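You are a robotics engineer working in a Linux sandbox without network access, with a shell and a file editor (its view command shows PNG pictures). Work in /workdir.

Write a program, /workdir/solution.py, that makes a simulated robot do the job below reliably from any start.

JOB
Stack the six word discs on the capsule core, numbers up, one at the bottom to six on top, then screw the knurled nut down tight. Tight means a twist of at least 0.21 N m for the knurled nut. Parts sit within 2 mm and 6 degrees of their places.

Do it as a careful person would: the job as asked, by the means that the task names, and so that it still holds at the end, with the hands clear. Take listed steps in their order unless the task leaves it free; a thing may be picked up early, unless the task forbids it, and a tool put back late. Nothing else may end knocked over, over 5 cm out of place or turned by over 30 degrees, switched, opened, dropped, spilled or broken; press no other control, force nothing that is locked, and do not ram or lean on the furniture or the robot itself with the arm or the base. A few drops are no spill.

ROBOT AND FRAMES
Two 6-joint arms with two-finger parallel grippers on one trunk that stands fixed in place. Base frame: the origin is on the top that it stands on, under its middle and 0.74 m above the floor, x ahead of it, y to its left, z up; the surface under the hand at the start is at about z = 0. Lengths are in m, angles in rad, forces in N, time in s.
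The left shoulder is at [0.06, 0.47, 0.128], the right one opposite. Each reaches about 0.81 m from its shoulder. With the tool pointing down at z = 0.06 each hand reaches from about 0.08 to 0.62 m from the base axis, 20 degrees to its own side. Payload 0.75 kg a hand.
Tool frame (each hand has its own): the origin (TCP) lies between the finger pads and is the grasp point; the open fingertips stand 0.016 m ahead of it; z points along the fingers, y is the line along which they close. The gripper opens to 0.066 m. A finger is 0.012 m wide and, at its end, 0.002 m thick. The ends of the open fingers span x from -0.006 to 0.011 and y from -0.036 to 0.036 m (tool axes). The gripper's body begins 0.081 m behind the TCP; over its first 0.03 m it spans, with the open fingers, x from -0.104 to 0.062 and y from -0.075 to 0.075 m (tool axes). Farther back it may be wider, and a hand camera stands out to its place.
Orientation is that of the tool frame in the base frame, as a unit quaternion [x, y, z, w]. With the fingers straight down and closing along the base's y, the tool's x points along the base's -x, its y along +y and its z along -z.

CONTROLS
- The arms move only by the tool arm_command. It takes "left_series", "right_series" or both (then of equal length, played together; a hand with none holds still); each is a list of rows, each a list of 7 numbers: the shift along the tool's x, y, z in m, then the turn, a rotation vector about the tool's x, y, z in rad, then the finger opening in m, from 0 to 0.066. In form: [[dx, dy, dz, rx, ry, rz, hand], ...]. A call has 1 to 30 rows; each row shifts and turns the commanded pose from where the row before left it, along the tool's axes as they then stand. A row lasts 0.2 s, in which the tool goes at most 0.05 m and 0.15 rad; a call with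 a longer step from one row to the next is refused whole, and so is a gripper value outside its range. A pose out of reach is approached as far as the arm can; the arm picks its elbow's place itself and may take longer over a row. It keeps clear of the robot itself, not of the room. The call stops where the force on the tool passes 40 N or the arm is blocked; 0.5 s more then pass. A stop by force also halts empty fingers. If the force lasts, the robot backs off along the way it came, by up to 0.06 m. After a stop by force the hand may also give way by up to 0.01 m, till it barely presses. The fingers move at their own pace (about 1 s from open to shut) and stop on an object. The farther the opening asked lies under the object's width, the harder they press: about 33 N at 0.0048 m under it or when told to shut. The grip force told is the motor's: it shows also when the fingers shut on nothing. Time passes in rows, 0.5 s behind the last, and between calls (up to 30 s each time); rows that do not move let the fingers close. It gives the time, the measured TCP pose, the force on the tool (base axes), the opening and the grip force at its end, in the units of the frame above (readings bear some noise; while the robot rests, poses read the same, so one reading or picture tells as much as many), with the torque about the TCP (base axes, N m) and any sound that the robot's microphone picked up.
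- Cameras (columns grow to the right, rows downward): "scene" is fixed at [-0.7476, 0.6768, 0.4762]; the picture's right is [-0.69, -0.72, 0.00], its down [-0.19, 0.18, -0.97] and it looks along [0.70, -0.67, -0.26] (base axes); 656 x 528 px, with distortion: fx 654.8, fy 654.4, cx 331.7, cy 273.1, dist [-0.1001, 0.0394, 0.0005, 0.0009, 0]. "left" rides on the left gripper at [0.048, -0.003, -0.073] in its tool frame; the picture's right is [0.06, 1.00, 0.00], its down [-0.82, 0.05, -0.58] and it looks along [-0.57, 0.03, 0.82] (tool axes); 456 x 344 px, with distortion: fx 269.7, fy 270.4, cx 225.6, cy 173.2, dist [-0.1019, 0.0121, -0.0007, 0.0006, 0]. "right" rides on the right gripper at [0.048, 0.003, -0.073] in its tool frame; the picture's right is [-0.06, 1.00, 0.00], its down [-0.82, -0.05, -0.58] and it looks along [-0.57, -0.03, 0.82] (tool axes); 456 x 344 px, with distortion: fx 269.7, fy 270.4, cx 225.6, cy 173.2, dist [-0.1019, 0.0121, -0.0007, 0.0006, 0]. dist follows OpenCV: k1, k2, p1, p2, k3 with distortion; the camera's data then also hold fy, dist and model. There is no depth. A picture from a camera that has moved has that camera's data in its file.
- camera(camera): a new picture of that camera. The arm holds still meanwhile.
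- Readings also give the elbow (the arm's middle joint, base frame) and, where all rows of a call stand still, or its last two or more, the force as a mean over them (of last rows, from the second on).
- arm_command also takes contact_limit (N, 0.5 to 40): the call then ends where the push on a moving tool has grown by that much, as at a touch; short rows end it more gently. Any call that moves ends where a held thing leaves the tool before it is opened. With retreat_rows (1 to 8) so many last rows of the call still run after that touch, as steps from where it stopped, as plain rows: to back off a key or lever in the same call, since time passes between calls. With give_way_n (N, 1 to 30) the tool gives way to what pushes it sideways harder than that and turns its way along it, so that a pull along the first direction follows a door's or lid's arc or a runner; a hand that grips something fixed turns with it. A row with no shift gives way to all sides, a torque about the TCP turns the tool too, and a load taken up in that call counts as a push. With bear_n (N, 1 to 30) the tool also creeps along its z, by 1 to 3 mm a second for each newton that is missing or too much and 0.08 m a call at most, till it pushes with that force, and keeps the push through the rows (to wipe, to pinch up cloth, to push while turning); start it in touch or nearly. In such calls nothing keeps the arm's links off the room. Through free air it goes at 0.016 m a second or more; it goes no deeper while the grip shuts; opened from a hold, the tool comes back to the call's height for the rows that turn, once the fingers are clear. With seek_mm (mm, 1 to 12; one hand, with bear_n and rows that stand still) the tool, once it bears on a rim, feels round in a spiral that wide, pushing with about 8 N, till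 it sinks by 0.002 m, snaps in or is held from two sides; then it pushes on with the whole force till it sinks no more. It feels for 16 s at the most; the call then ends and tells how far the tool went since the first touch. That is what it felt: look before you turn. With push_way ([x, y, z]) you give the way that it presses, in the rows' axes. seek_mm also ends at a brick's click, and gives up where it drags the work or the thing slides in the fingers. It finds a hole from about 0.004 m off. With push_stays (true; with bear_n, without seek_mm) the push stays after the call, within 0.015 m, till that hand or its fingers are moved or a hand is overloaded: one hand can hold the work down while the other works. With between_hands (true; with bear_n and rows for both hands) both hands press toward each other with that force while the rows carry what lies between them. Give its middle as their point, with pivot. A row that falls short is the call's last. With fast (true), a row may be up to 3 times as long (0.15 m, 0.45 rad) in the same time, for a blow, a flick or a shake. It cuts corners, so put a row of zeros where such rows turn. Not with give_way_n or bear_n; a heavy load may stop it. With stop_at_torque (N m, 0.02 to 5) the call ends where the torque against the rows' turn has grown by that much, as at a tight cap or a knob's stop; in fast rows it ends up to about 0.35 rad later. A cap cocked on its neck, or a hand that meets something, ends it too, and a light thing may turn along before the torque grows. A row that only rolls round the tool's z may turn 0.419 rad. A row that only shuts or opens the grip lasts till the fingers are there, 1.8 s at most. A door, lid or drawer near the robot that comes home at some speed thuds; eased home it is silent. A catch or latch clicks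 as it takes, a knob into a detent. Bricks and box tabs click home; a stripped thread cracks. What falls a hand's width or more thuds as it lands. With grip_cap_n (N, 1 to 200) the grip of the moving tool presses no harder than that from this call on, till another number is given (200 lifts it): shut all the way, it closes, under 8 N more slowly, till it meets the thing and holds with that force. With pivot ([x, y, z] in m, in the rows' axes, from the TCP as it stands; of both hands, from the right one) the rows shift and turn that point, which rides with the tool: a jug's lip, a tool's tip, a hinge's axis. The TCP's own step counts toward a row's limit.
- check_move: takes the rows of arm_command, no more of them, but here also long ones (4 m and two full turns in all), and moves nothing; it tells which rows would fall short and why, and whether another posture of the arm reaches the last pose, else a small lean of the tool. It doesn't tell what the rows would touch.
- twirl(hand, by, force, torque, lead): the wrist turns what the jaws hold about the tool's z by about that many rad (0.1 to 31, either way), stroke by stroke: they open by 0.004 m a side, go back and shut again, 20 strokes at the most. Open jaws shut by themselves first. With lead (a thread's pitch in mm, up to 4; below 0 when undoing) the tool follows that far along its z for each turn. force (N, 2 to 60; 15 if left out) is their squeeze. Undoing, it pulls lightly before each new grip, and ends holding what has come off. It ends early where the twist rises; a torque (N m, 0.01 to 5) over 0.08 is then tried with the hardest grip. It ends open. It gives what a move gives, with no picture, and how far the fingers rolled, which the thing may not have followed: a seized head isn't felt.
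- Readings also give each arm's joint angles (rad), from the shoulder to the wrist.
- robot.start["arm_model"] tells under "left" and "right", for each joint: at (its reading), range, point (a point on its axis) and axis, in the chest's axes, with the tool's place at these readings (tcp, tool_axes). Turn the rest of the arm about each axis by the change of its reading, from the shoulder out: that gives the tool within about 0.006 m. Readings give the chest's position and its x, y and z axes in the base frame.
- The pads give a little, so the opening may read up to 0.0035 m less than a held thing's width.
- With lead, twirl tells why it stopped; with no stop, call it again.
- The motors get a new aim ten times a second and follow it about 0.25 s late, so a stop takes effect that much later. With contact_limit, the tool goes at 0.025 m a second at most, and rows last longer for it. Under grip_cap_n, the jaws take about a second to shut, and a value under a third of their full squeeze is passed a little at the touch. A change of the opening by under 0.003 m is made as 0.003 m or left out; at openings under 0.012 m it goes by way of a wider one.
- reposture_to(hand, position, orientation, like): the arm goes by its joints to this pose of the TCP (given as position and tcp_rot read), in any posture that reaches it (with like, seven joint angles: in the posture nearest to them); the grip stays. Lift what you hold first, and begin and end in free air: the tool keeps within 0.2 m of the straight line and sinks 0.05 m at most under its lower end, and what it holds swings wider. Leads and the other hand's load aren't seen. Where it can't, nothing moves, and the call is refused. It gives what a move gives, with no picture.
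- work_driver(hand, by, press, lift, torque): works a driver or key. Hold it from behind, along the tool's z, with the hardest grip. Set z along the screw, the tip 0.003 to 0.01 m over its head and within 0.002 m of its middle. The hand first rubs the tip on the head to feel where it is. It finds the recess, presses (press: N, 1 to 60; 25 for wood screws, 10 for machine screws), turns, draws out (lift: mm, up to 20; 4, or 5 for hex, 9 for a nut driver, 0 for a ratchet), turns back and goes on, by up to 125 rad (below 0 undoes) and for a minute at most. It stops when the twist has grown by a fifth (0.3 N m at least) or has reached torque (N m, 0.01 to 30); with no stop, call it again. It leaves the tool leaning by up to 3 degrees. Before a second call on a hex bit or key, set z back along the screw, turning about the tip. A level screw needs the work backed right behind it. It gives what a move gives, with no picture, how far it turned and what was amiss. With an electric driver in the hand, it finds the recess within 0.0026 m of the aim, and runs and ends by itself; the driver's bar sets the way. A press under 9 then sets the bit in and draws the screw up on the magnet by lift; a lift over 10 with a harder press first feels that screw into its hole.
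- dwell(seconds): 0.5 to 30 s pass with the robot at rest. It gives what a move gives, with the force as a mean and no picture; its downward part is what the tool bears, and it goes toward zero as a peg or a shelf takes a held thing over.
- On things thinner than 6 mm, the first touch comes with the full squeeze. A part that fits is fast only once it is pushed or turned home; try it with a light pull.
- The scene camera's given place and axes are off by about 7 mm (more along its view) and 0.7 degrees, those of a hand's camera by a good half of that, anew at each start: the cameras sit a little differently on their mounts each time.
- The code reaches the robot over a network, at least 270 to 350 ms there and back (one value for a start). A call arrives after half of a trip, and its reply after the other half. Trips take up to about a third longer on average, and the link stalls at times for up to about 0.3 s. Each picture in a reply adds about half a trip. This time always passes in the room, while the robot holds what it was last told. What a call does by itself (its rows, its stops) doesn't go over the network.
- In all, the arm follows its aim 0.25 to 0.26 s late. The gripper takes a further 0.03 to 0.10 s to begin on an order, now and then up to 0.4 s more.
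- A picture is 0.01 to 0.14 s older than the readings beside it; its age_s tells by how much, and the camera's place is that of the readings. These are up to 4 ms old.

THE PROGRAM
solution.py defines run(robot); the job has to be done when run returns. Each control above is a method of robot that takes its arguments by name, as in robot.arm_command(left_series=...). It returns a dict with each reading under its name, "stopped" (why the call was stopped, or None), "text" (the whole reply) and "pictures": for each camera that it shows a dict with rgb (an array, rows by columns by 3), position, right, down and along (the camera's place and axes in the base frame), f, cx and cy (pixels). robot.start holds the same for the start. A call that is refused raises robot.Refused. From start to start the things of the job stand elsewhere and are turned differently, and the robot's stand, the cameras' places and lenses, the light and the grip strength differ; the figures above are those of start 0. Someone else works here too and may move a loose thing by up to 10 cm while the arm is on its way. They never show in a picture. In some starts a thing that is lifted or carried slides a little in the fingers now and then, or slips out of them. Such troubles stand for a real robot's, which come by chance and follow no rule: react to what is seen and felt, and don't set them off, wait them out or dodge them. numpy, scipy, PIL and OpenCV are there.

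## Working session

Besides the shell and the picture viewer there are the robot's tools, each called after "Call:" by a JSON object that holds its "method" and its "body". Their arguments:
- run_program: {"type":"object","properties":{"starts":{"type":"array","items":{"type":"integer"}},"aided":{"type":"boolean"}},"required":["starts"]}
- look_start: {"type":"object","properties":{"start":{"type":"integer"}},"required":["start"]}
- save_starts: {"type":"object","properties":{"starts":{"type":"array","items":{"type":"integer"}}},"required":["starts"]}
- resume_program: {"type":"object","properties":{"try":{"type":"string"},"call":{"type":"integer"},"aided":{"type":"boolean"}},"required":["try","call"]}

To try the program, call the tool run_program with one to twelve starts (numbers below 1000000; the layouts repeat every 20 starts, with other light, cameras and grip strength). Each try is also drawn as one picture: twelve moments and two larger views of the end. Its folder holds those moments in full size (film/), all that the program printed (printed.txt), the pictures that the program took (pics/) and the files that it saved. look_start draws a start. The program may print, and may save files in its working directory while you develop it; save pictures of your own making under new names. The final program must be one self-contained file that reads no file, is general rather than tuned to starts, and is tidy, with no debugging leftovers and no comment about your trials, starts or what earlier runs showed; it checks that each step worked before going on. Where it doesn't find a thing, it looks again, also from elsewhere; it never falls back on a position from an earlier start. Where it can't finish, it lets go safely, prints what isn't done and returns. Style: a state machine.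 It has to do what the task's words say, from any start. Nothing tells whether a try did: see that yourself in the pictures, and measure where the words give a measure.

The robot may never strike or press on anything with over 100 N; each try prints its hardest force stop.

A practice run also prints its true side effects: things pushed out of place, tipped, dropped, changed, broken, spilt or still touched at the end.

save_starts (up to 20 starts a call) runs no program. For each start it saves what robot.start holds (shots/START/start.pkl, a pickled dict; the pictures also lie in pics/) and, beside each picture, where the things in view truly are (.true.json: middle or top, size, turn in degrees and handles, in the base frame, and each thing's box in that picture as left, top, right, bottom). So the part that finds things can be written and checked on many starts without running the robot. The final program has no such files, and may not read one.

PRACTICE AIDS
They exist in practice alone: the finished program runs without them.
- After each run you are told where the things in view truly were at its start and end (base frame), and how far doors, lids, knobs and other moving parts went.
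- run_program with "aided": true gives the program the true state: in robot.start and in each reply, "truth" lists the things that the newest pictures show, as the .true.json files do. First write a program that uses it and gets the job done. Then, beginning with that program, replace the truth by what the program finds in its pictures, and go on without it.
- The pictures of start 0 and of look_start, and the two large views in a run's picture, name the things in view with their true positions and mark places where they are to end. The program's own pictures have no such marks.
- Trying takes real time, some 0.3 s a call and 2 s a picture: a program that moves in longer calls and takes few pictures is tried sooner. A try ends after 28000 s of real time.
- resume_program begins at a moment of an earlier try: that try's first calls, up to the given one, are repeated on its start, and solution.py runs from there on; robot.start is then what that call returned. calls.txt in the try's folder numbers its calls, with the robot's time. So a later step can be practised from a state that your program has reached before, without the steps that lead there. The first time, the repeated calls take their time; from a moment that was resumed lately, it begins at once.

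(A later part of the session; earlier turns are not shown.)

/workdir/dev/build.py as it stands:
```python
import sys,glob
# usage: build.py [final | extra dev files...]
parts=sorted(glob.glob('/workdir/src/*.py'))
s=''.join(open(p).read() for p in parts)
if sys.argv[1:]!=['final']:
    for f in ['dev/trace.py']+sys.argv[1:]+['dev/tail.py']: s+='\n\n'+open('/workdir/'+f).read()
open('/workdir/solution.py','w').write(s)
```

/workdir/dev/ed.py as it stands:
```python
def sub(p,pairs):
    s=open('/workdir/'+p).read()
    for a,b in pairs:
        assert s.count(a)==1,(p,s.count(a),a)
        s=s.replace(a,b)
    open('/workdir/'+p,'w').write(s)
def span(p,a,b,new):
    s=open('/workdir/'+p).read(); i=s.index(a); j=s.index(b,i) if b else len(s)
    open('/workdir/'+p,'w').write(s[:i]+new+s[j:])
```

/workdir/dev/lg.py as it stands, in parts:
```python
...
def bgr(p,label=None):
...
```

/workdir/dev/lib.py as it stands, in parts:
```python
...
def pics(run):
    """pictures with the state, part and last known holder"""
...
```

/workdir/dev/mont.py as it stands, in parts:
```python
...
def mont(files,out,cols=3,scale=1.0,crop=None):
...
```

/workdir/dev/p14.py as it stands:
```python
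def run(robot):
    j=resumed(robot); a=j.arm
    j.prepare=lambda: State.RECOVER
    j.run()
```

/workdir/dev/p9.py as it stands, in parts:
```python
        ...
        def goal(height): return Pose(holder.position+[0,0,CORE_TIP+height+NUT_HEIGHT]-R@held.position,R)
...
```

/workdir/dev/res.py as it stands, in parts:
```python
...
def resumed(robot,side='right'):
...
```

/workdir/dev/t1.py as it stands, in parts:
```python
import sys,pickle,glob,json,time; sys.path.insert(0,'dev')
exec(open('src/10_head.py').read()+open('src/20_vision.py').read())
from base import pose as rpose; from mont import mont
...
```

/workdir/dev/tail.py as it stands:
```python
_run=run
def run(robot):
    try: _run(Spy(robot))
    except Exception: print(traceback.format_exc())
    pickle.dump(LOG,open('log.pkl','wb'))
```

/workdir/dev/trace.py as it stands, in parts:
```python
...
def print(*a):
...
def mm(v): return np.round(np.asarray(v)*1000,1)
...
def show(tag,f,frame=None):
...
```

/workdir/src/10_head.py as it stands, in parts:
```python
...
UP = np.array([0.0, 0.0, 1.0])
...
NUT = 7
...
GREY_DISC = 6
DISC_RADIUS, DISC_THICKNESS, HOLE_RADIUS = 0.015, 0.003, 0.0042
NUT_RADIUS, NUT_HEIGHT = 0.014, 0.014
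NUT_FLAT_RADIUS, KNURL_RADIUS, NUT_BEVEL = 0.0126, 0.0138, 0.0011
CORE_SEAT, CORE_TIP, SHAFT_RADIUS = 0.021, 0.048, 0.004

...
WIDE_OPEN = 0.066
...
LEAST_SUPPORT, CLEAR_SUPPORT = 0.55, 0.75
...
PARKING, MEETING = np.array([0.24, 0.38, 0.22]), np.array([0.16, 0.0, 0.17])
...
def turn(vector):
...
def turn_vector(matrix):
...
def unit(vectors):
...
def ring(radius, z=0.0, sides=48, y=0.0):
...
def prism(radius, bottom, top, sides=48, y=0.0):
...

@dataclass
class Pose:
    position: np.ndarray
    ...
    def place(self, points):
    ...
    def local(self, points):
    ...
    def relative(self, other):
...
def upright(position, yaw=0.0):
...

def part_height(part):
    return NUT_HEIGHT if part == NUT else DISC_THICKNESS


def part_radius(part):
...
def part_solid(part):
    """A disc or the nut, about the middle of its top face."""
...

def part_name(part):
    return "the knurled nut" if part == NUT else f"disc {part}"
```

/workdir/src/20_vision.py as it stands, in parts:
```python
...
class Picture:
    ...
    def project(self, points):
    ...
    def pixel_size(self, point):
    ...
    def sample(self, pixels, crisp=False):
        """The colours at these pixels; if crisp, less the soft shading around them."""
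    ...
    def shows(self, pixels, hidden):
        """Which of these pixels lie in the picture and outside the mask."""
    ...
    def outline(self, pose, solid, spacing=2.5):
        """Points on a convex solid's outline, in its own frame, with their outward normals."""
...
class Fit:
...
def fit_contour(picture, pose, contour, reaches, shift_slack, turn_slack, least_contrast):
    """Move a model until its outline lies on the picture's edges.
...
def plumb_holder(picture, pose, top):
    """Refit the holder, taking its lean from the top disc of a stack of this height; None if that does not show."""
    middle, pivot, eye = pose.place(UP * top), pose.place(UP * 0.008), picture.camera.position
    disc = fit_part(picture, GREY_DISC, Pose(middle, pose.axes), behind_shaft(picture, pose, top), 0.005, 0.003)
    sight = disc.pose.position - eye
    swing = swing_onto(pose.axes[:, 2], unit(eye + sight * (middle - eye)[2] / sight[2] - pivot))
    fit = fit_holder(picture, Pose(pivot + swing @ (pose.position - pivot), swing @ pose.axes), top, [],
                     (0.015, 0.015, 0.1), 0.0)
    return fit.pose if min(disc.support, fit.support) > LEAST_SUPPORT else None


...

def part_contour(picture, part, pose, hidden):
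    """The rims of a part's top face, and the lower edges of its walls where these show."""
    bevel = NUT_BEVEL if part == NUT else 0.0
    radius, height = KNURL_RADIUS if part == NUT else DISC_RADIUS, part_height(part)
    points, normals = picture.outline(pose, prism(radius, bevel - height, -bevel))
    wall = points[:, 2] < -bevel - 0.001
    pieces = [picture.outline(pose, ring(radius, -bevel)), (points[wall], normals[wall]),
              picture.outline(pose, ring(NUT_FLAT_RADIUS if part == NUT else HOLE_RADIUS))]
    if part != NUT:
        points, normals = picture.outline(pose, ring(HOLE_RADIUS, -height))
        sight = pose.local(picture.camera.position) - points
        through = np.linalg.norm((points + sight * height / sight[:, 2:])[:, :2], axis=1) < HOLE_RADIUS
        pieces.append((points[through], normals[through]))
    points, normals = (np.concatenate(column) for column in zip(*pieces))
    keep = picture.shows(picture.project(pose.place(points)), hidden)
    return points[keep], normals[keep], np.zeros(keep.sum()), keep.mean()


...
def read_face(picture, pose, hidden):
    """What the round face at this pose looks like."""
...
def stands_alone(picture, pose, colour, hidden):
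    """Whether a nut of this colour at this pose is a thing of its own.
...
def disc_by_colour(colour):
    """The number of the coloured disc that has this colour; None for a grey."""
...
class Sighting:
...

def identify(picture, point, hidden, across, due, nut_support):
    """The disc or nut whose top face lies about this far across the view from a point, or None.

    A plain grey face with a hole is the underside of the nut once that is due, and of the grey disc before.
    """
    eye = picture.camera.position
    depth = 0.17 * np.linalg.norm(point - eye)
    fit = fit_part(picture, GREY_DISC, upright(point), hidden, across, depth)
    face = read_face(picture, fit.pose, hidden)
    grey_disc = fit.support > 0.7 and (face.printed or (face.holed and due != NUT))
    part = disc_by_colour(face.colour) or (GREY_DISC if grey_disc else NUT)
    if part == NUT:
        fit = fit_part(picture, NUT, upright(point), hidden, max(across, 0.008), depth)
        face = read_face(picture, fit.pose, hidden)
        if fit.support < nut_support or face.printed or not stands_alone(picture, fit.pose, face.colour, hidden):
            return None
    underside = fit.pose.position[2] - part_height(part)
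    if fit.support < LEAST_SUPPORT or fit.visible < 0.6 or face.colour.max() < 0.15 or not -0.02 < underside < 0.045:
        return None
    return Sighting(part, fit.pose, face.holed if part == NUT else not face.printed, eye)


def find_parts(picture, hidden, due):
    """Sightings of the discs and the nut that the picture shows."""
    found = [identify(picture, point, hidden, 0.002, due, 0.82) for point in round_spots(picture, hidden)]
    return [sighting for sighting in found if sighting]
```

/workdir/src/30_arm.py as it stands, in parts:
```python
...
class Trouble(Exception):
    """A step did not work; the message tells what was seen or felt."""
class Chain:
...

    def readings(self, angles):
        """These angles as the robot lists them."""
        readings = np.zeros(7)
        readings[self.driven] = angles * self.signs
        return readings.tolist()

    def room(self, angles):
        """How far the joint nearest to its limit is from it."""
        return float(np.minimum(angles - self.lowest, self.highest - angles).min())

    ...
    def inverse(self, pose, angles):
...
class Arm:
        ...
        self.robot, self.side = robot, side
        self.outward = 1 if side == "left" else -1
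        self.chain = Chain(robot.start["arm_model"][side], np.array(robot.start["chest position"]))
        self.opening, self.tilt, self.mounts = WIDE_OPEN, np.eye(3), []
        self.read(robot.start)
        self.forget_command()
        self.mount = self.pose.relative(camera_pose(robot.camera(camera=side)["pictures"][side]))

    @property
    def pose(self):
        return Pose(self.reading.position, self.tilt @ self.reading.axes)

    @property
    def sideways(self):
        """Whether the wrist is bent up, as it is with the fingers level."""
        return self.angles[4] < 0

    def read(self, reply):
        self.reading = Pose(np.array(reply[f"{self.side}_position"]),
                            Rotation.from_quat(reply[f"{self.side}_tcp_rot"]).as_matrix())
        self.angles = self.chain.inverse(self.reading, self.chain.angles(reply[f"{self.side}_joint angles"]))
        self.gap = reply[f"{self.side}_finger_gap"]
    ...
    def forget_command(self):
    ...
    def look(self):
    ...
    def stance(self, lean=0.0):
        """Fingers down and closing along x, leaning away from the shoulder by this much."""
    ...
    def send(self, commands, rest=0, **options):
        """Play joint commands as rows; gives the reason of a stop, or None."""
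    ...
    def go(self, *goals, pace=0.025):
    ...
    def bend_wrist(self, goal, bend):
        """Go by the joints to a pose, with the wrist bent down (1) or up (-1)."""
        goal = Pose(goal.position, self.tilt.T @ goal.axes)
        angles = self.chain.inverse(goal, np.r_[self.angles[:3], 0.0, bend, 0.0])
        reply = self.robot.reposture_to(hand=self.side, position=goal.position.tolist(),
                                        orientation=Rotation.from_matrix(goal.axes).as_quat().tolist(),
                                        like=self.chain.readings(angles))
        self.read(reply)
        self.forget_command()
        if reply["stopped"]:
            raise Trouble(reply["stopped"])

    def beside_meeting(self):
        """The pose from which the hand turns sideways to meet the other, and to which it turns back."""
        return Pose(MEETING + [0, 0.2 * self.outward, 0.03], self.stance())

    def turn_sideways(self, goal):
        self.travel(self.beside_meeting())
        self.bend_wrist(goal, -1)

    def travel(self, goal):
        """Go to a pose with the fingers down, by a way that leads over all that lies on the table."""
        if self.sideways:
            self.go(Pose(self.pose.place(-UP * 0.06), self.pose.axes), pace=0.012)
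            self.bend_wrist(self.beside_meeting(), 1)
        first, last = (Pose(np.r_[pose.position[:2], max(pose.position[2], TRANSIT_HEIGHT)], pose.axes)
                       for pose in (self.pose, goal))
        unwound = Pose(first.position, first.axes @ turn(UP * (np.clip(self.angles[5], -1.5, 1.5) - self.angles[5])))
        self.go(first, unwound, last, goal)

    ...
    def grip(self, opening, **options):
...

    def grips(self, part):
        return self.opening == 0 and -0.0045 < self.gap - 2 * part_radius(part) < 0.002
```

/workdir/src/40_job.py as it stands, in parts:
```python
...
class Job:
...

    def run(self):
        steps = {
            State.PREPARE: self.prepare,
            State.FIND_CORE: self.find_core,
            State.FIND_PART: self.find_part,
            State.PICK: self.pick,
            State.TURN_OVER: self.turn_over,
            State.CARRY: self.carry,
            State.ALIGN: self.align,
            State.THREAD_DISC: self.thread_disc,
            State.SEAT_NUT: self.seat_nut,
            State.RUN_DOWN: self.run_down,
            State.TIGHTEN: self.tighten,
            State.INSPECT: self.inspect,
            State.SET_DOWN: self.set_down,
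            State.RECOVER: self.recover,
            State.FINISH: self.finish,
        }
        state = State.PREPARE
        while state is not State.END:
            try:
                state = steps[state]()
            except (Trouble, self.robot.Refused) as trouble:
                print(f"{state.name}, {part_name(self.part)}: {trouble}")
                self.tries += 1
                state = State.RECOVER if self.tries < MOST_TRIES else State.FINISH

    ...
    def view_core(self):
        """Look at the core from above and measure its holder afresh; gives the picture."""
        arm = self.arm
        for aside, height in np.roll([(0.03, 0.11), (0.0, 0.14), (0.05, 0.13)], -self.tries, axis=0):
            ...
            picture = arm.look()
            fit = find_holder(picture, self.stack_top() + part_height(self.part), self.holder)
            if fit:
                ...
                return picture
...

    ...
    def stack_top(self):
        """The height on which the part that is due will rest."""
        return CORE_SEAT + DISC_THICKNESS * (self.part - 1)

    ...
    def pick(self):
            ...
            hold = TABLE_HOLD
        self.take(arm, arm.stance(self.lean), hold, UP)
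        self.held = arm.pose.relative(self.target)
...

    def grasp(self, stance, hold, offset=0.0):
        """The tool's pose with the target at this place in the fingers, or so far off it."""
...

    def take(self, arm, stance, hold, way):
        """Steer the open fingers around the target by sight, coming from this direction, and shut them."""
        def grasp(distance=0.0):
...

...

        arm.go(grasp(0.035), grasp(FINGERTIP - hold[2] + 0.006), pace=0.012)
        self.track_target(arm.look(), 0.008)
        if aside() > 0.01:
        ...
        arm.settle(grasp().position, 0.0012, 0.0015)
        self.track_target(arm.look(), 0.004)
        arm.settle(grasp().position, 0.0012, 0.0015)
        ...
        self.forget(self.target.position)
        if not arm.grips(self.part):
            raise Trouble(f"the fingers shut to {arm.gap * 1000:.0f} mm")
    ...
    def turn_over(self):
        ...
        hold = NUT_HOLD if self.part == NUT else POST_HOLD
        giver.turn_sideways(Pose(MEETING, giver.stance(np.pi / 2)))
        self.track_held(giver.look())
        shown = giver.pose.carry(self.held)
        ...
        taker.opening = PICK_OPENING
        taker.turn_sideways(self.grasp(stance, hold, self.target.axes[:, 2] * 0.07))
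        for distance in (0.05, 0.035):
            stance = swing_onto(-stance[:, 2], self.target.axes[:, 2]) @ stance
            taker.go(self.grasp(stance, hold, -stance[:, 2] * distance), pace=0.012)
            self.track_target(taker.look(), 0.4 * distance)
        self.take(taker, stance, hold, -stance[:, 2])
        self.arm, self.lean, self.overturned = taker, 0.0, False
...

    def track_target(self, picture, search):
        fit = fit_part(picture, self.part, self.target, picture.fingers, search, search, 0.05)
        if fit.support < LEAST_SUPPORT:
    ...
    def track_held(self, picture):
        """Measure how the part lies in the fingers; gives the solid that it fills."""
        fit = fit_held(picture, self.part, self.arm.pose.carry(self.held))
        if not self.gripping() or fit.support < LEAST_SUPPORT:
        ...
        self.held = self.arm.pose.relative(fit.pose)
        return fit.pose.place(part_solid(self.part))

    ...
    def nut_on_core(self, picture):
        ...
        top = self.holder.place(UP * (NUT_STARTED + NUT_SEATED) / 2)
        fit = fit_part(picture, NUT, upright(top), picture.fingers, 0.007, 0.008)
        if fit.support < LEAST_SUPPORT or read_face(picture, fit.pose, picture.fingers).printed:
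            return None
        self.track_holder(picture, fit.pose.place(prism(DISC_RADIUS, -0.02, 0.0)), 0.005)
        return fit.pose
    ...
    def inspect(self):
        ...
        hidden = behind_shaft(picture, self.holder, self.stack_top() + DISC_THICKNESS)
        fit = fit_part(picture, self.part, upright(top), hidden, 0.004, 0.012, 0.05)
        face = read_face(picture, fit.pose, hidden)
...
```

View /workdir/dev/m.png

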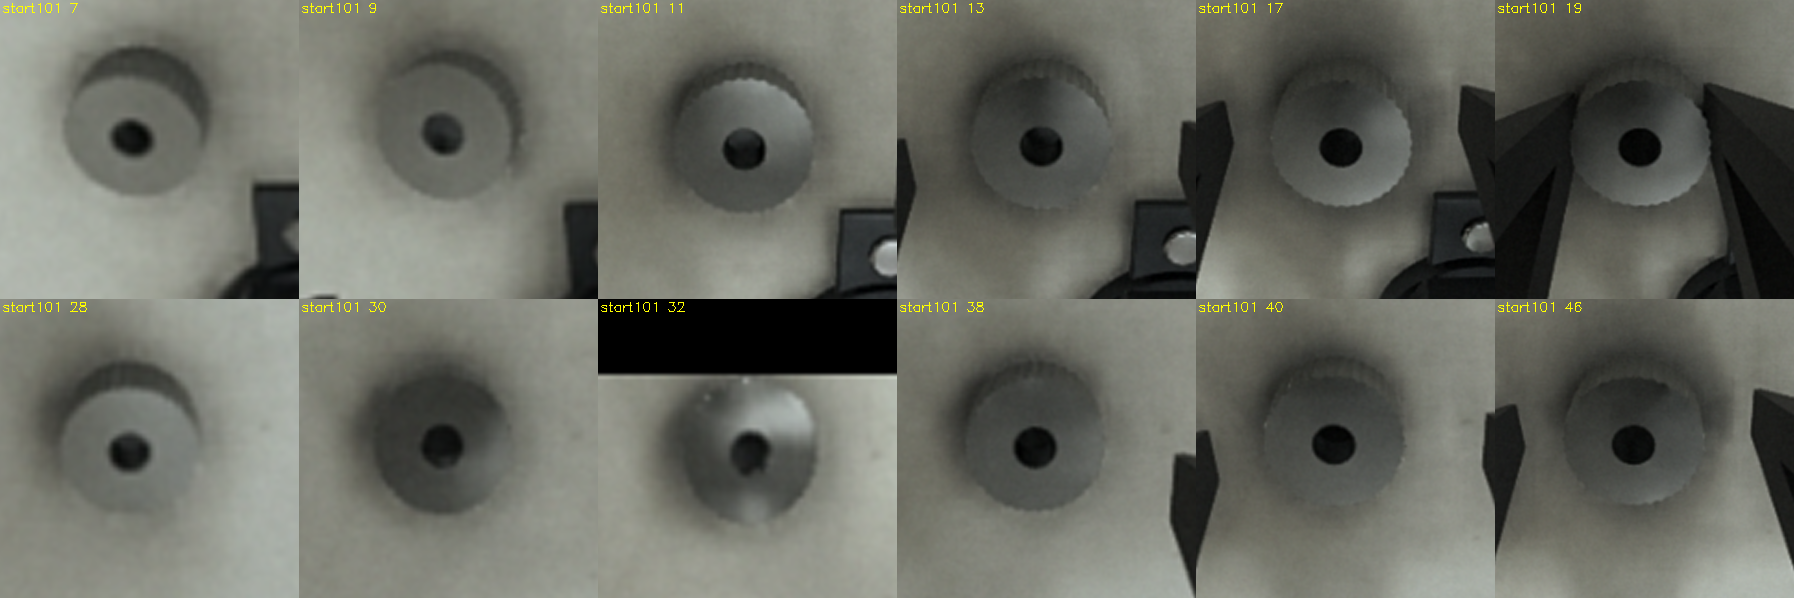

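```bash
cd /workdir && cat > /tmp/e2.py <<'E'
exec(open('dev/ed.py').read())
sub('src/10_head.py',[
('''DISC_RADIUS, DISC_THICKNESS, HOLE_RADIUS = 0.015, 0.003, 0.0042
NUT_RADIUS, NUT_HEIGHT = 0.014, 0.014
NUT_FLAT_RADIUS, KNURL_RADIUS, NUT_BEVEL = 0.0126, 0.0138, 0.0011
''',''),
])
span('src/10_head.py','def part_height(','def part_name(','''@dataclass(frozen=True)
class Shape:
    """A round part as it shows from one side, about the middle of the face on that side."""
    radius: float
    height: float
    inner: float   # the radius of the hole, or of the flat within the bevel
    bevel: float = 0.0

    @property
    def solid(self):
        return prism(self.radius, -self.height, 0.0)


DISC = Shape(0.015, 0.003, 0.0042)
NUT_TOP, NUT_BOTTOM = Shape(0.0138, 0.014, 0.0126, 0.0011), Shape(0.0138, 0.014, 0.0041)


def shape_of(part, overturned=False):
    return DISC if part != NUT else NUT_BOTTOM if overturned else NUT_TOP


''')
span('src/20_vision.py','def part_contour(','@dataclass\nclass Face','''def part_contour(picture, shape, pose, hidden):
    """The rims of a part's face, and the far edges of its walls where these show."""
    points, normals = picture.outline(pose, prism(shape.radius, shape.bevel - shape.height, -shape.bevel))
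    wall = points[:, 2] < -shape.bevel - 0.001
    pieces = [picture.outline(pose, ring(shape.radius, -shape.bevel)), (points[wall], normals[wall]),
              picture.outline(pose, ring(shape.inner))]
    if shape is DISC:
        points, normals = picture.outline(pose, ring(shape.inner, -shape.height))
        sight = pose.local(picture.camera.position) - points
        through = np.linalg.norm((points + sight * shape.height / sight[:, 2:])[:, :2], axis=1) < shape.inner
        pieces.append((points[through], normals[through]))
    points, normals = (np.concatenate(column) for column in zip(*pieces))
    keep = picture.shows(picture.project(pose.place(points)), hidden)
    return points[keep], normals[keep], np.zeros(keep.sum()), keep.mean()


def search_part(picture, shape, pose, hidden, across, along, grain=0.8):
    """Try a part within these distances across and along the line of sight.

    Gives the best place at each distance from the camera, the best of them first.
    """
    points, normals, _, visible = part_contour(picture, shape, pose, hidden)
    if len(points) < 12:
        return [Fit(pose, 0.0, 0.0)]
    size, sight = picture.pixel_size(pose.position), unit(pose.position - picture.camera.position)
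    middle = picture.project(pose.position)
    spokes = picture.project(pose.place(points)) - middle
    distance = np.linalg.norm(pose.position - picture.camera.position)
    step = max(grain, across / size / 12)
    steps = np.arange(-int(across / size / step), int(across / size / step) + 1) * step
    shifts, fits = np.stack(np.meshgrid(steps, steps), axis=-1).reshape(-1, 1, 2), []
    for farther in np.linspace(-along, along, 2 * int(along / distance * np.abs(spokes).max() / grain) + 3):
        pixels = middle + spokes * distance / (distance + farther) + shifts
        inner, on, outer = (picture.sample(pixels + offset * normals, True) for offset in (-1.2, 0, 1.2))
        contrast = (cv2.blur(outer - inner, (3, 1)) ** 2).sum(axis=2)
        if shape.bevel:
            contrast += 2 * ((outer + inner - 2 * on) ** 2).sum(axis=2)
        score = np.tanh(np.sqrt(contrast) / (0.035 * picture.level + 6 * picture.grain)).mean(axis=1)
        shift = picture.camera.axes[:, :2] @ shifts[score.argmax(), 0] * size * (1 + farther / distance)
        fits.append(Fit(Pose(pose.position + sight * farther + shift, pose.axes), float(score.max()), visible))
    return sorted(fits, key=lambda fit: -fit.support)


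def fit_part(picture, shape, pose, hidden, across, along, turn_slack=0.01):
    """Fit a disc or the nut near this pose of its face. A bevel shows as a glint rather than an edge."""
    guesses = [fit.pose for fit in search_part(picture, shape, pose, hidden, across, along)[:3]]
    if shape.bevel:
        size = picture.pixel_size(guesses[0].position)
        return search_part(picture, shape, guesses[0], hidden, 1.6 * size, 8 * size, 0.2)[0]
    return max((fit_contour(picture, guess, lambda pose: part_contour(picture, shape, pose, hidden),
                            (2, 1.5, 1.5), 0.003, turn_slack, 0.02) for guess in guesses + [pose]),
               key=lambda fit: fit.support)


def fit_held(picture, shape, pose):
    """Fit a part in the fingers, where it may have slid, or swung about the line of the pinch."""
    fit = fit_part(picture, shape, pose, picture.fingers, 0.003, 0.003, 0.1)
    if fit.support > CLEAR_SUPPORT:
        return fit
    swung = [fit_part(picture, shape, Pose(pose.position, turn(picture.tool.axes[:, 1] * swing) @ pose.axes),
                      picture.fingers, 0.008, 0.01, 0.1) for swing in (0.0, -0.2, 0.2, -0.4, 0.4)]
    return max([fit] + swung,
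               key=lambda fit: fit.support - 0.2 * np.linalg.norm(turn_vector(fit.pose.axes @ pose.axes.T)))


''')
span('src/20_vision.py','def identify(','def find_parts(','''def identify(picture, point, hidden, across, due, nut_support):
    """The disc or nut whose upper face lies about this far across the view from a point, or None.

    A grey face with a hole is the underside of the nut once that is due, and the grey disc before.
    """
    eye = picture.camera.position
    depth = 0.17 * np.linalg.norm(point - eye)
    fit = fit_part(picture, DISC, upright(point), hidden, across, depth)
    face = read_face(picture, fit.pose, hidden)
    grey_disc = due != NUT and fit.support > 0.7 and (face.printed or face.holed)
    part = disc_by_colour(face.colour) or (GREY_DISC if grey_disc else NUT)
    overturned = face.holed and due == NUT if part == NUT else not face.printed
    shape = shape_of(part, overturned)
    if part == NUT:
        fit = fit_part(picture, shape, upright(point), hidden, max(across, 0.008), depth)
        face = read_face(picture, fit.pose, hidden)
        likely = face.holed if overturned else fit.support > nut_support and not (face.printed or face.holed)
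        if not likely or not stands_alone(picture, fit.pose, face.colour, hidden):
            return None
    underside = fit.pose.position[2] - shape.height
    if fit.support < LEAST_SUPPORT or fit.visible < 0.6 or face.colour.max() < 0.15 or not -0.02 < underside < 0.045:
        return None
    return Sighting(part, fit.pose, overturned, eye)


''')
import re
for f in('src/20_vision.py','src/30_arm.py','src/40_job.py'):
    s=open(f).read()
    s=s.replace('DISC_RADIUS','DISC.radius').replace('DISC_THICKNESS','DISC.height').replace('fit_part(picture, GREY_DISC,','fit_part(picture, DISC,').replace('fit_part(picture, NUT,','fit_part(picture, NUT_TOP,')
    s=s.replace('part_height(self.part)','self.shape.height').replace('part_solid(self.part)','self.shape.solid').replace('fit_part(picture, self.part, self.target','fit_part(picture, self.shape, self.target').replace('fit_held(picture, self.part','fit_held(picture, self.shape').replace('fit_part(picture, self.part, upright','fit_part(picture, DISC, upright')
    s=s.replace('def grips(self, part)','def grips(self, shape)').replace('2 * part_radius(part)','2 * shape.radius').replace('grips(self.part)','grips(self.shape)')
    open(f,'w').write(s)
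sub('src/40_job.py',[
('''    def run(self):
''','''    @property
    def shape(self):
        return shape_of(self.part, self.overturned)

    def run(self):
'''),
('''    def take(self, arm, stance, hold, way):''','''    def take(self, arm, shape, stance, hold, way):'''),
('''        self.take(arm, arm.stance(self.lean), hold, UP)''','''        self.take(arm, self.shape, arm.stance(self.lean), hold, UP)'''),
('''        self.track_target(arm.look(), 0.008)''','''        self.track_target(arm.look(), shape, 0.008)'''),
('''        self.track_target(arm.look(), 0.004)''','''        self.track_target(arm.look(), shape, 0.004)'''),
('''        if not arm.grips(self.shape):''','''        if not arm.grips(shape):'''),
('''self.track_target(taker.look(), 0.4 * distance)
        self.take(taker, stance,''','''self.track_target(taker.look(), shape_of(self.part), 0.4 * distance)
        self.take(taker, shape_of(self.part), stance,'''),
('''    def track_target(self, picture, search):
        fit = fit_part(picture, self.shape,''','''    def track_target(self, picture, shape, search):
        fit = fit_part(picture, shape,'''),
])
E
python /tmp/e2.py; grep -n "part_height\|part_radius\|part_solid\|NUT_HEIGHT\|NUT_RADIUS\|HOLE_RAD" src/*.py
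cat > dev/p15.py <<'E'
def run(robot):
    j=resumed(robot); a=j.arm
    a.grip(WIDE_OPEN); a.travel(a.beside_meeting())
    def attempt(tag,goal,bend,like=True):
        angles = a.chain.inverse(goal, np.r_[a.angles[:3], 0.0, bend, 0.0])
        k=dict(like=a.chain.readings(angles)) if like else {}
        step=a.reading.relative(goal)
        r=robot.check_move(right_series=[[*step.position.tolist(),*turn_vector(step.axes).tolist(),.066]]); print(tag,'check:',r['text'][:500])
        try:
            r=robot.reposture_to(hand='right',position=goal.position.tolist(),orientation=Rotation.from_matrix(goal.axes).as_quat().tolist(),**k)
            a.read(r); a.forget_command(); print(tag,'OK',np.round(angles*57.3),np.round(a.angles*57.3),mm(a.reading.position),r['time']); return True
        except robot.Refused as e: print(tag,'refused',np.round(angles*57.3),e)
    for tag,pos,like in(('a',[.16,-.1,.17],True),('b',[.16,-.1,.12],True),('c',[.2,-.1,.2],True),('d',[.16,-.1,.17],False),('e',[.16,0,.17],False)):
        if attempt(tag,Pose(np.array(pos),a.stance(np.pi/2)),-1,like):
            robot.camera(camera='scene'); attempt('back',a.beside_meeting(),1)
E
python dev/build.py dev/res.py dev/p15.py
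```

```text
(no output)
```

Call:
{"method": "resume_program", "body": {"try": "026_start101", "call": 308, "aided": true}}

```text
start 101: the program ran to its end; ended at 455 s after 29 calls; force stops 0; side effects: none; picture: runs/031_start101/film.png
truly, at the start (base frame, m): word disc middle [0.22, 0.176, 0.019], turned -85.0 degrees; word disc middle [0.267, 0.105, 0.019], turned -103.0 degrees; word disc middle [0.231, 0.234, 0.019], turned -94.0 degrees; word disc middle [0.29, 0.223, 0.019], turned -121.0 degrees; word disc middle [0.208, 0.117, 0.019], turned -76.0 degrees; word disc middle [0.279, 0.164, 0.019], turned -112.0 degrees; knurled nut middle [0.269, -0.144, 0.007], turned 97.0 degrees; capsule core middle [0.285, -0.05, 0.028], turned -90.0 degrees; disc stand middle [0.249, 0.17, 0.01], turned -101.0 degrees; capsule leaflet middle [0.519, -0.158, 0.133], turned -82.0 degrees
truly, at the end (base frame, m): word disc middle [0.285, -0.05, 0.023], turned -84.0 degrees; word disc middle [0.285, -0.05, 0.026], turned -104.0 degrees; word disc middle [0.285, -0.049, 0.029], turned -93.0 degrees; word disc middle [0.284, -0.05, 0.032], turned -135.0 degrees; word disc middle [0.284, -0.05, 0.035], turned -75.0 degrees; word disc middle [0.284, -0.05, 0.038], turned -105.0 degrees; knurled nut middle [0.318, -0.113, 0.007], turned 163.0 degrees; capsule core middle [0.285, -0.05, 0.028], turned -90.0 degrees; disc stand middle [0.249, 0.17, 0.01], turned -101.0 degrees; capsule leaflet middle [0.519, -0.158, 0.133], turned -82.0 degrees
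a check: every row is in reach
a OK [ 60.  -2. 152. -34. -64.  16.] [ 60.  -2. 152. -34. -64.  16.] [160.  -99.3 167.1] 414.4
back check: right hand would fall short: row 1 (row 1: joint 4 at its end (1 is at the shoulder); short by 0.006 m and 0.122 rad; another posture of the arm reaches the last pose)
back OK [ 70. -13. 110.  -0.  84. -20.] [ 70. -12. 110.  -0.  83. -20.] [ 160.9 -201.9  190.4] 419.2
b check: every row is in reach
b OK [ 60.  12. 153. -31. -77.   8.] [ 60.  12. 153. -31. -77.   7.] [159.8 -99.5 117.7] 423.7
back check: right hand would fall short: row 1 (row 1: joint 4 at its end (1 is at the shoulder); short by 0.008 m and 0.122 rad; another posture of the arm reaches the last pose)
back OK [ 70. -13. 110.  -0.  84. -20.] [ 70. -12. 110.  -0.  83. -20.] [ 160.7 -201.9  190.9] 428.7
c check: every row is in reach
c OK [ 51.  -6. 146. -47. -61.  27.] [ 51.  -5. 146. -47. -60.  27.] [199.8 -99.2 197.3] 432.9
back check: right hand would fall short: row 1 (row 1: joint 4 at its end (1 is at the shoulder); short by 0.007 m and 0.105 rad; another posture of the arm reaches the last pose)
back OK [ 70. -13. 110.  -0.  84. -20.] [ 70. -12. 110.  -0.  83. -20.] [ 161.  -201.6  190.4] 437.6
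d check: every row is in reach
d OK [ 60.  -2. 152. -34. -64.  16.] [ 60.  -2. 152. -34. -63.  16.] [160.8 -99.5 166.2] 441.9
back check: right hand would fall short: row 1 (row 1: joint 4 at its end (1 is at the shoulder); short by 0.006 m and 0.105 rad; another posture of the arm reaches the last pose)
back OK [ 70. -13. 110.  -0.  84. -20.] [ 70. -12. 110.  -0.  83. -20.] [ 160.6 -201.5  190.4] 446.6
e check: every row is in reach
e OK [ 70.  10. 134. -25. -56.  14.] [ 70.  10. 134. -24. -56.  14.] [162.    0.4 166.8] 450.7
back check: right hand would fall short: row 1 (row 1: joint 4 at its end (1 is at the shoulder); short by 0.012 m and 0.122 rad; another posture of the arm reaches the last pose)
back OK [ 70. -13. 110.  -0.  84. -20.] [ 70. -12. 110.  -0.  83. -20.] [ 160.9 -201.4  190.4] 455.3
```

```bash
cd /workdir && cat > /tmp/e3.py <<'E'
exec(open('dev/ed.py').read())
sub('src/30_arm.py',[('''    def turn_sideways(self, goal):
        self.travel(self.beside_meeting())
        self.bend_wrist(goal, -1)
''','''    def turn_sideways(self, axes):
        """Point the fingers level toward the place where the hands meet, from a hand's width off."""
        self.travel(self.beside_meeting())
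        self.bend_wrist(Pose(MEETING + [0, 0.1 * self.outward, 0], axes), -1)
'''),
('''            self.go(Pose(self.pose.place(-UP * 0.06), self.pose.axes), pace=0.012)
''','''            self.go(Pose(self.pose.position * [1, 0, 1] + [0, 0.1 * self.outward, 0], self.pose.axes), pace=0.012)
''')])
sub('src/40_job.py',[('''        giver.turn_sideways(Pose(MEETING, giver.stance(np.pi / 2)))
''','''        giver.turn_sideways(giver.stance(np.pi / 2))
        giver.go(Pose(MEETING, giver.stance(np.pi / 2)))
'''),('''        taker.turn_sideways(self.grasp(stance, hold, self.target.axes[:, 2] * 0.07))
''','''        taker.turn_sideways(stance)
''')])
E
python /tmp/e3.py; python dev/build.py dev/res.py dev/p14.py
```

```text
(no output)
```

Call:
{"method": "resume_program", "body": {"try": "026_start101", "call": 308, "aided": true}}

```text
start 101: the program ran to its end; ended at 521 s after 71 calls; force stops 0; side effects: none; picture: runs/032_start101/film.png
truly, at the start (base frame, m): word disc middle [0.22, 0.176, 0.019], turned -85.0 degrees; word disc middle [0.267, 0.105, 0.019], turned -103.0 degrees; word disc middle [0.231, 0.234, 0.019], turned -94.0 degrees; word disc middle [0.29, 0.223, 0.019], turned -121.0 degrees; word disc middle [0.208, 0.117, 0.019], turned -76.0 degrees; word disc middle [0.279, 0.164, 0.019], turned -112.0 degrees; knurled nut middle [0.269, -0.144, 0.007], turned 97.0 degrees; capsule core middle [0.285, -0.05, 0.028], turned -90.0 degrees; disc stand middle [0.249, 0.17, 0.01], turned -101.0 degrees; capsule leaflet middle [0.519, -0.158, 0.133], turned -82.0 degrees
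truly, at the end (base frame, m): 
TURN_OVER, the knurled nut: it found no way there; nothing moved
TURN_OVER, the knurled nut: it found no way there; nothing moved
TURN_OVER, the knurled nut: it found no way there; nothing moved
TURN_OVER, the knurled nut: it found no way there; nothing moved
TURN_OVER, the knurled nut: it found no way there; nothing moved
TURN_OVER, the knurled nut: it found no way there; nothing moved
TURN_OVER, the knurled nut: it found no way there; nothing moved
Not done: screwing the knurled nut down tight
```

```bash
cd /workdir && cut -c1-200 runs/032_start101/trace.txt | sed -n 12,40p; sed -n 322,332p runs/032_start101/calls.txt
cat > dev/p15.py <<'E'
def run(robot):
    j=resumed(robot); a=j.arm
    def attempt(tag,goal,bend,like=True):
        angles = a.chain.inverse(goal, np.r_[a.angles[:3], 0.0, bend, 0.0])
        k=dict(like=a.chain.readings(angles)) if like else {}
        try:
            r=robot.reposture_to(hand='right',position=goal.position.tolist(),orientation=Rotation.from_matrix(goal.axes).as_quat().tolist(),**k)
            a.read(r); a.forget_command(); print(tag,'OK',np.round(angles*57.3),np.round(a.angles*57.3),mm(a.reading.position),r['time']); return True
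        except robot.Refused as e: print(tag,'refused',np.round(angles*57.3),e)
    for tag,pos,like,lean in(('a',[.16,-.1,.17],True,1.57),('d',[.16,-.1,.17],False,1.57),('c',[.2,-.1,.25],True,1.57),('e',[.16,-.1,.17],False,.5),('f',[.16,-.1,.17],False,1.)):
        if attempt(tag,Pose(np.array(pos),a.stance(lean)),-1 if lean>1.2 else 1,like):
            attempt('back',a.beside_meeting(),1)
    g=Pose(np.array([.16,-.1,.17]),a.stance(1.57)); q=a.chain.inverse(g, np.r_[a.angles[:3], 0.0, -1, 0.0]); q0=a.command
    for k in range(6):
        print(a.send([q0+(q-q0)*(k+t)/6 for t in(.25,.5,.75,1)]),np.round(a.command*57.3),np.round(a.angles*57.3),mm(a.reading.position))
    for k in range(6):
        print(a.send([q+(q0-q)*(k+t)/6 for t in(.25,.5,.75,1)]),np.round(a.command*57.3),np.round(a.angles*57.3),mm(a.reading.position))
E
python dev/build.py dev/res.py dev/p15.py
```

```text
   [7] note 7?[ 321 -116   15]
   [8] r -> [ 260.  -133.9  170. ] err [-2.5  0.8  2.8] [-0.3 -0.4 -0.2] F [-2.9 -5.7 -2.4] gap 66.1
   [9] note 7?[ 320 -115   11] 3[464 -70   4]
   [9] arm right lean 0.00 target [ 319.8 -115.2   10.8]
== PICK part 7 [9] t 416.0 cpu 2
   [10] r -> [ 319.8 -113.7   75. ] err [ 4.3 -1.1 -3.1] [-0.1 -0.2  0.1] F [0.1 1.1 2.8] gap 48.1
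   [11] note 7?[ 318 -114   15]
   [11] recognised [ 318.5 -113.8   15. ] ax [ 0.1 -0.3] overturned True
   [12] r -> [ 318.5 -112.3   37. ] err [-0.1 -0.2  0.6] [-0.2  0.   0.4] F [-0.3 -0.9  2.1] gap 48.1
   [13] target s0.84 v1.00 [ 319.  -114.3   15.4] ax [ 0.7 -0.5] tool [ 1.7 -0.6 22.2] ax [ 0.6 -0.6]
   [14] r -> [ 319.  -112.8   20.4] err [-0.9  1.1  0.3] [ 0.2 -0.2  0.1] F [0.  1.5 1.5] gap 48.1
   [15] settle True miss [ 0.2 -0.5 -0.8] F [0.2 0.2 3.1]
   [16] target s0.84 v1.00 [ 319.1 -114.6   15.9] ax [ 1.4 -0.1] tool [1.3 0.1 3.7] ax [-0.2 -1.6]
   [16] settle True miss [ 0.1 -0.2 -1.3] F [0.2 0.2 3.1]
   [17] grip 0 gap 26.7 force 33.3 at [ 319.3 -113.6   19.2]
   [18] held s0.88 v0.70 [ 0.9 -0.2  3.8] ax [ 0.7 -0.9]
== CARRY part 7 [18] t 429.0 cpu 3
== TURN_OVER part 7 [18] t 429.0 cpu 3
   [19] r -> [ 160. -200.  200.] err [-0.6  0.8  1.5] [ 0.2  0.1 -0. ] F [1.2 4.5 0.7] gap 26.4
TURN_OVER, the knurled nut: it found no way there; nothing moved
== RECOVER part 7 [19] t 433.6 cpu 3
== CARRY part 7 [19] t 433.6 cpu 3
== TURN_OVER part 7 [19] t 433.6 cpu 3
   [20] r -> [ 160. -200.  200.] err [-2.2 -1.4  0. ] [-0.1  0.4 -0. ] F [0.9 5.2 0.7] gap 26.4
TURN_OVER, the knurled nut: it found no way there; nothing moved
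== RECOVER part 7 [20] t 435.6 cpu 3
== CARRY part 7 [20] t 435.6 cpu 3
== TURN_OVER part 7 [20] t 435.6 cpu 3
   [21] r -> [ 160. -200.  200.] err [ 1.2 -2.3 -0.9] [-0.5  0.  -0.1] F [-1.9 -3.2 -2.6] gap 26.4
322 426.0 s arm_command
323 427.0 s arm_command
324 427.3 s camera
325 429.0 s arm_command
326 429.3 s camera
327 433.6 s arm_command
328 435.6 s arm_command
329 437.3 s arm_command
330 441.5 s arm_command
331 443.4 s arm_command
332 444.4 s arm_command
```

Call:
{"method": "resume_program", "body": {"try": "032_start101", "call": 327, "aided": true}}

```text
start 101: the program ran to its end; ended at 473 s after 22 calls; force stops 0; side effects: cp nut is still touched; picture: runs/033_start101/film.png
truly, at the start (base frame, m): word disc middle [0.22, 0.176, 0.019], turned -85.0 degrees; word disc middle [0.267, 0.105, 0.019], turned -103.0 degrees; word disc middle [0.231, 0.234, 0.019], turned -94.0 degrees; word disc middle [0.29, 0.223, 0.019], turned -121.0 degrees; word disc middle [0.208, 0.117, 0.019], turned -76.0 degrees; word disc middle [0.279, 0.164, 0.019], turned -112.0 degrees; knurled nut middle [0.269, -0.144, 0.007], turned 97.0 degrees; capsule core middle [0.285, -0.05, 0.028], turned -90.0 degrees; disc stand middle [0.249, 0.17, 0.01], turned -101.0 degrees; capsule leaflet middle [0.519, -0.158, 0.133], turned -82.0 degrees
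truly, at the end (base frame, m): word disc middle [0.285, -0.05, 0.023], turned -84.0 degrees; word disc middle [0.285, -0.05, 0.026], turned -104.0 degrees; word disc middle [0.285, -0.049, 0.029], turned -93.0 degrees; word disc middle [0.284, -0.05, 0.032], turned -135.0 degrees; word disc middle [0.284, -0.05, 0.035], turned -75.0 degrees; word disc middle [0.284, -0.05, 0.038], turned -105.0 degrees; knurled nut middle [0.159, -0.199, 0.175], turned 165.0 degrees; capsule core middle [0.285, -0.05, 0.028], turned -90.0 degrees; disc stand middle [0.249, 0.17, 0.01], turned -101.0 degrees; capsule leaflet middle [0.519, -0.158, 0.133], turned -82.0 degrees
a refused [ 60.  -2. 152. -34. -64.  16.] it found no way there; nothing moved
d OK [ 60.  -2. 152. -34. -64.  16.] [  60.   -2.  152.  146.   64. -164.] [159.3 -99.5 167. ] 439.2
back OK [ 70. -13. 110.  -0.  84. -20.] [ 70. -13. 111.   0.  83. -20.] [ 158.7 -202.5  194.6] 443.3
c refused [ 51. -14. 142. -53. -52.  40.] it found no way there; nothing moved
e OK [ 70. -10. 117.  13.  46. -27.] [ 70. -10. 117.  13.  47. -27.] [ 159.8 -101.9  166.8] 445.4
back OK [ 70. -13. 110.  -0.  84. -20.] [ 70. -12. 111.   0.  83. -21.] [ 157.7 -201.1  189.8] 447.1
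f OK [ 64. -17. 138.  78.  22. -92.] [ 64. -16. 138.  78.  22. -92.] [ 159.6 -100.4  161.7] 450.0
back OK [ 70. -13. 110.  -0.  84. -20.] [ 70. -13. 110.   0.  83. -21.] [ 157.5 -201.8  194.9] 452.8
None [ 68. -11. 117.  -5.  59. -14.] [ 68. -11. 117.  -6.  59. -14.] [ 201.6 -159.   161.6]
None [ 66.  -9. 124. -11.  34.  -8.] [ 66.  -9. 124. -11.  35.  -8.] [ 235.1 -125.2  140.3]
None [ 65.  -8. 131. -17.  10.  -2.] [ 65.  -8. 131. -17.  10.  -2.] [248.4 -98.2 134.1]
None [ 63.  -6. 138. -23. -15.   4.] [ 63.  -6. 137. -24. -14.   5.] [238.6 -80.2 139.5]
None [ 61.  -4. 145. -28. -40.  10.] [ 61.  -4. 145. -28. -39.  10.] [207.5 -79.6 152.4]
None [ 60.  -2. 152. -34. -64.  16.] [ 59.  -2. 151. -34. -64.  16.] [165.3 -97.3 172.7]
None [ 61.  -4. 145. -28. -40.  10.] [ 61.  -3. 145. -29. -40.  10.] [206.4 -83.  141.4]
None [ 63.  -6. 138. -23. -15.   4.] [ 62.  -5. 139. -24. -15.   5.] [239.  -86.2 127.6]
None [ 65.  -8. 131. -17.  10.  -2.] [ 64.  -6. 131. -18.   9.  -2.] [ 249.7 -100.1  122.5]
None [ 66.  -9. 124. -11.  34.  -8.] [ 66.  -8. 124. -12.  34.  -8.] [ 237.4 -126.6  130.3]
None [ 68. -11. 117.  -5.  59. -14.] [ 68. -10. 117.  -6.  59. -14.] [ 204.4 -160.5  151.8]
None [ 70. -13. 110.   0.  83. -21.] [ 69. -12. 110.  -0.  83. -20.] [ 162.6 -200.5  187.9]
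```

```bash
cd /workdir && cat > /tmp/e3.py <<'E'
exec(open('dev/ed.py').read())
span('src/30_arm.py','    def readings(self','    def room(','')
span('src/30_arm.py','        reply = self.robot.reposture_to','    def beside_meeting','''        stop = self.send(np.linspace(self.command, angles, 27)[1:])
        if stop:
            raise Trouble(stop)

''')
E
python /tmp/e3.py; python dev/build.py dev/res.py dev/p14.py
```

```text
(no output)
```

Call:
{"method": "resume_program", "body": {"try": "026_start101", "call": 308, "aided": true}}

```text
start 101: the program ran to its end; ended at 779 s after 205 calls; force stops 0; side effects: none; picture: runs/034_start101/film.png
truly, at the start (base frame, m): word disc middle [0.22, 0.176, 0.019], turned -85.0 degrees; word disc middle [0.267, 0.105, 0.019], turned -103.0 degrees; word disc middle [0.231, 0.234, 0.019], turned -94.0 degrees; word disc middle [0.29, 0.223, 0.019], turned -121.0 degrees; word disc middle [0.208, 0.117, 0.019], turned -76.0 degrees; word disc middle [0.279, 0.164, 0.019], turned -112.0 degrees; knurled nut middle [0.269, -0.144, 0.007], turned 97.0 degrees; capsule core middle [0.285, -0.05, 0.028], turned -90.0 degrees; disc stand middle [0.249, 0.17, 0.01], turned -101.0 degrees; capsule leaflet middle [0.519, -0.158, 0.133], turned -82.0 degrees
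truly, at the end (base frame, m): word disc middle [0.285, -0.049, 0.024], turned -86.0 degrees; word disc middle [0.285, -0.049, 0.026], turned -107.0 degrees; word disc middle [0.285, -0.049, 0.029], turned -96.0 degrees; word disc middle [0.285, -0.05, 0.032], turned -139.0 degrees; word disc middle [0.285, -0.05, 0.035], turned -79.0 degrees; word disc middle [0.285, -0.05, 0.038], turned -109.0 degrees; knurled nut middle [0.285, -0.05, 0.047], turned 163.0 degrees; disc stand middle [0.249, 0.17, 0.01], turned -101.0 degrees; capsule leaflet middle [0.519, -0.158, 0.133], turned -82.0 degrees; capsule core middle [0.285, -0.05, 0.028], turned -92.0 degrees; boxed capsule kit middle [0.573, -0.517, 0.066], turned -89.0 degrees; boxed capsule kit middle [0.577, -0.52, 0.022], turned -90.0 degrees
Done: six discs are stacked and the nut has taken a twist of about 0.34 N m.
```

```bash
cd /workdir && cut -c1-200 runs/034_start101/trace.txt | sed -n '/== TURN/,/== ALIGN/p'; python - <<'E'
exec(open('/workdir/dev/lib.py').read())
ims=[bgr(p) for p in pics('034_start101') if p.state=='TURN_OVER']
mont(ims,'dev/m.png',3,1.3)
E
```

```text
== TURN_OVER part 7 [21] t 432.1 cpu 3
   [22] r -> [ 160. -200.  200.] err [ 0.   0.4 -1.5] [ 0.1 -0.2 -0.2] F [ 1.5  6.  -0.1] gap 26.4
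   [23] bent right q [ 60.  -4. 152. -36. -61.  17.] err [0.  0.4 2.5] [ 0.2 -0.5  0.1]
   [24] r -> [160.   0. 170.] err [1.7 1.1 1.8] [-0.1 -0.  -0.2] F [-1.5 -5.5  1.7] gap 26.4
   [25] held s0.94 v0.70 [ 1.9 -0.1  4.6] ax [2.1 0.9]
   [26] l -> [160. 200. 200.] err [ 0.7 -1.1 -1.9] [ 0.5 -0.3  0.1] F [-0.9  5.2 -2.2] gap 48.1
   [27] bent left q [  59.   -3.  152.  -35.  -63. -108.] err [ 2.9 -1.3  2.2] [ 0.3 -0.7  0.1]
   [28] l -> [164.7  74.6 172.3] err [-2.2 -1.2 -2. ] [ 0.1  0.2 -0.3] F [-2.4  3.9  1.5] gap 48.1
   [29] target s0.88 v1.00 [166.1  28.6 171. ] ax [ 1.1 57.3] tool [ 0.8 -4.3 27.5] ax [-2.1 -0.9]
   [30] l -> [168.4  68.6 172.3] err [0.9 1.6 0.3] [-0.   0.1  0.2] F [-3.2  3.8  0.6] gap 48.1
   [31] target s0.87 v1.00 [168.   25.9 170.1] ax [ 1.1 57.3] tool [ 1.6 -6.2 24.8] ax [-2.1 -0.9]
   [32] l -> [169.9  47.8 170.9] err [-0.6  1.1  0.2] [-0.   0.1  0. ] F [-1.7  4.4  1.2] gap 48.1
   [33] target s0.86 v1.00 [167.   26.5 169.7] ax [ 1.1 57.3] tool [ 2.  -5.2 25.4] ax [-2.1 -0.9]
   [34] l -> [168.6  31.5 169.9] err [-1.  -0.4 -1.2] [-0.   0.1  0. ] F [-0.8  4.7  1.6] gap 48.1
   [34] settle True miss [-1.  -0.4 -1.2] F [-0.8  4.7  1.6]
   [35] target s0.84 v1.00 [166.1  27.5 170.1] ax [ 1.1 57.3] tool [ 1.7 -4.3 26.4] ax [-2.1 -0.9]
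   [39] settle True miss [ 0.1 -0.5 -0.1] F [ 2.8 -2.6 -5.1]
   [40] grip 0 gap 26.4 force 32.8 at [167.8  32.2 170.3]
   [41] grip 66 gap 66.1 force 0.0 at [162.    2.4 171.3]
   [42] r -> [ 162.  -100.   171.3] err [-1.8 -0.3  3.4] [ 1.  -0.5  0. ] F [ 1.8  5.7 -3.5] gap 66.1
   [43] bent right q [ 71. -12. 110.  -2.  84. -19.] err [ 0.5 -2.7 -6.8] [-0.6 -0.2 -0.3]
   [44] r -> [ 240. -380.  220.] err [-0.9  0.8  1.4] [ 0.7  0.8 -0.2] F [ 0.2 -0.3 -3.5] gap 66.1
   [45] l -> [167.8 100.  170.3] err [ 1.9 -1.7  2.3] [-0.6 -1.   0.1] F [ 2.8 -5.6 -4.9] gap 26.4
   [46] bent left q [ 69. -12. 109.   1.  84.  21.] err [ 2.6  0.3 -6.6] [ 1.3 -0.   0.5]
   [47] l -> [160. 200. 200.] err [-0.8  0.7 -0.7] [ 0.4  0.1 -0.3] F [ 0.9 -1.8 -3.4] gap 26.4
   [48] held s0.99 v0.67 [0.5 0.2 6.2] ax [-0.   0.8]
== SET_DOWN part 7 [48] t 493.6 cpu 4
   [49] l -> [199.8 -60.5  41.9] err [ 3.7 -0.9 -1.7] [-0.2 -0.1  0.8] F [ 0.2 -1.8  1. ] gap 26.4
   [50] l -> [199.8 -60.5  25.9] err [-1.   0.2  1.7] [-0.2 -0.1  0.6] F [ 0.5 -0.8  2. ] gap 26.4
   [52] settle True miss [-0.6 -0.3  0.3] F [-0.1 -1.3  2. ]
   [53] grip 66 gap 66.1 force 0.1 at [199.2 -60.6  21.3]
== FIND_PART part 7 [53] t 504.1 cpu 4
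   [54] l -> [240. 380. 220.] err [-1.7  1.1  0.7] [-0.5 -0.2 -0.5] F [ 3.  -2.2  2.1] gap 66.1
   [55] r -> [ 200. -130.  170.] err [2.7 2.6 0.1] [-0.2 -1.2  0.2] F [-1.6 -5.3 -1.7] gap 66.1
   [56] note 7[200 -66  18]
   [57] r -> [200. -60. 170.] err [ 0.2 -0.9  0.2] [-0.2  0.2  0.1] F [-2.5 -6.2 -1.7] gap 66.1
   [58] note 7[197 -65  22]
   [58] arm right lean 0.00 target [197.4 -65.   21.6]
== PICK part 7 [58] t 516.7 cpu 6
   [59] r -> [197.4 -63.5  75. ] err [-3.2  1.7  0.3] [0.  0.5 0.3] F [1.1 1.2 1.7] gap 48.1
   [60] note 7[198 -66  18]
   [60] recognised [198.2 -65.8  18.3] ax [0. 0.] overturned False
   [61] r -> [198.2 -64.3  40.3] err [ 1.7 -1.6  0.9] [-0.  -0.3 -0.3] F [0.4 1.4 3.6] gap 48.1
   [62] target s0.85 v1.00 [198.4 -65.1  14.1] ax [0. 0.] tool [-0.8  1.6 27.1] ax [-0.  -0.3]
   [63] r -> [198.4 -63.6  19.1] err [-0.4 -0.2 -0.2] [-0.1 -0.2  0.1] F [0.1 0.7 2.9] gap 48.1
   [63] settle True miss [-0.4 -0.2 -0.2] F [0.1 0.7 2.9]
   [64] target s0.84 v1.00 [198.5 -66.1  15.5] ax [0. 0.] tool [ 2.3 -0.5  3.4] ax [ 0.1 -0.2]
   [72] settle False miss [0.6 1.2 1.1] F [-0.2  3.   1.5]
   [73] grip 0 gap 26.7 force 32.9 at [199.5 -63.6  21.5]
   [74] held s0.89 v0.70 [ 2.8 -0.5  5.4] ax [ 0.4 -0.5]
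== CARRY part 7 [74] t 537.2 cpu 7
   [75] r -> [286.1 -48.2  95. ] err [ 0.5 -2.5  0.8] [-0.1  0.1  0.1] F [-5.  -7.6 -2.6] gap 26.7
   [76] held s0.97 v0.67 [ 3.  -0.   4.6] ax [ 0.4 -0.5]
   [76] holder s0.90 v0.60 [285.9 -50.9   1.5] ax [ 0. -0.]
== ALIGN part 7 [76] t 540.8 cpu 7
```

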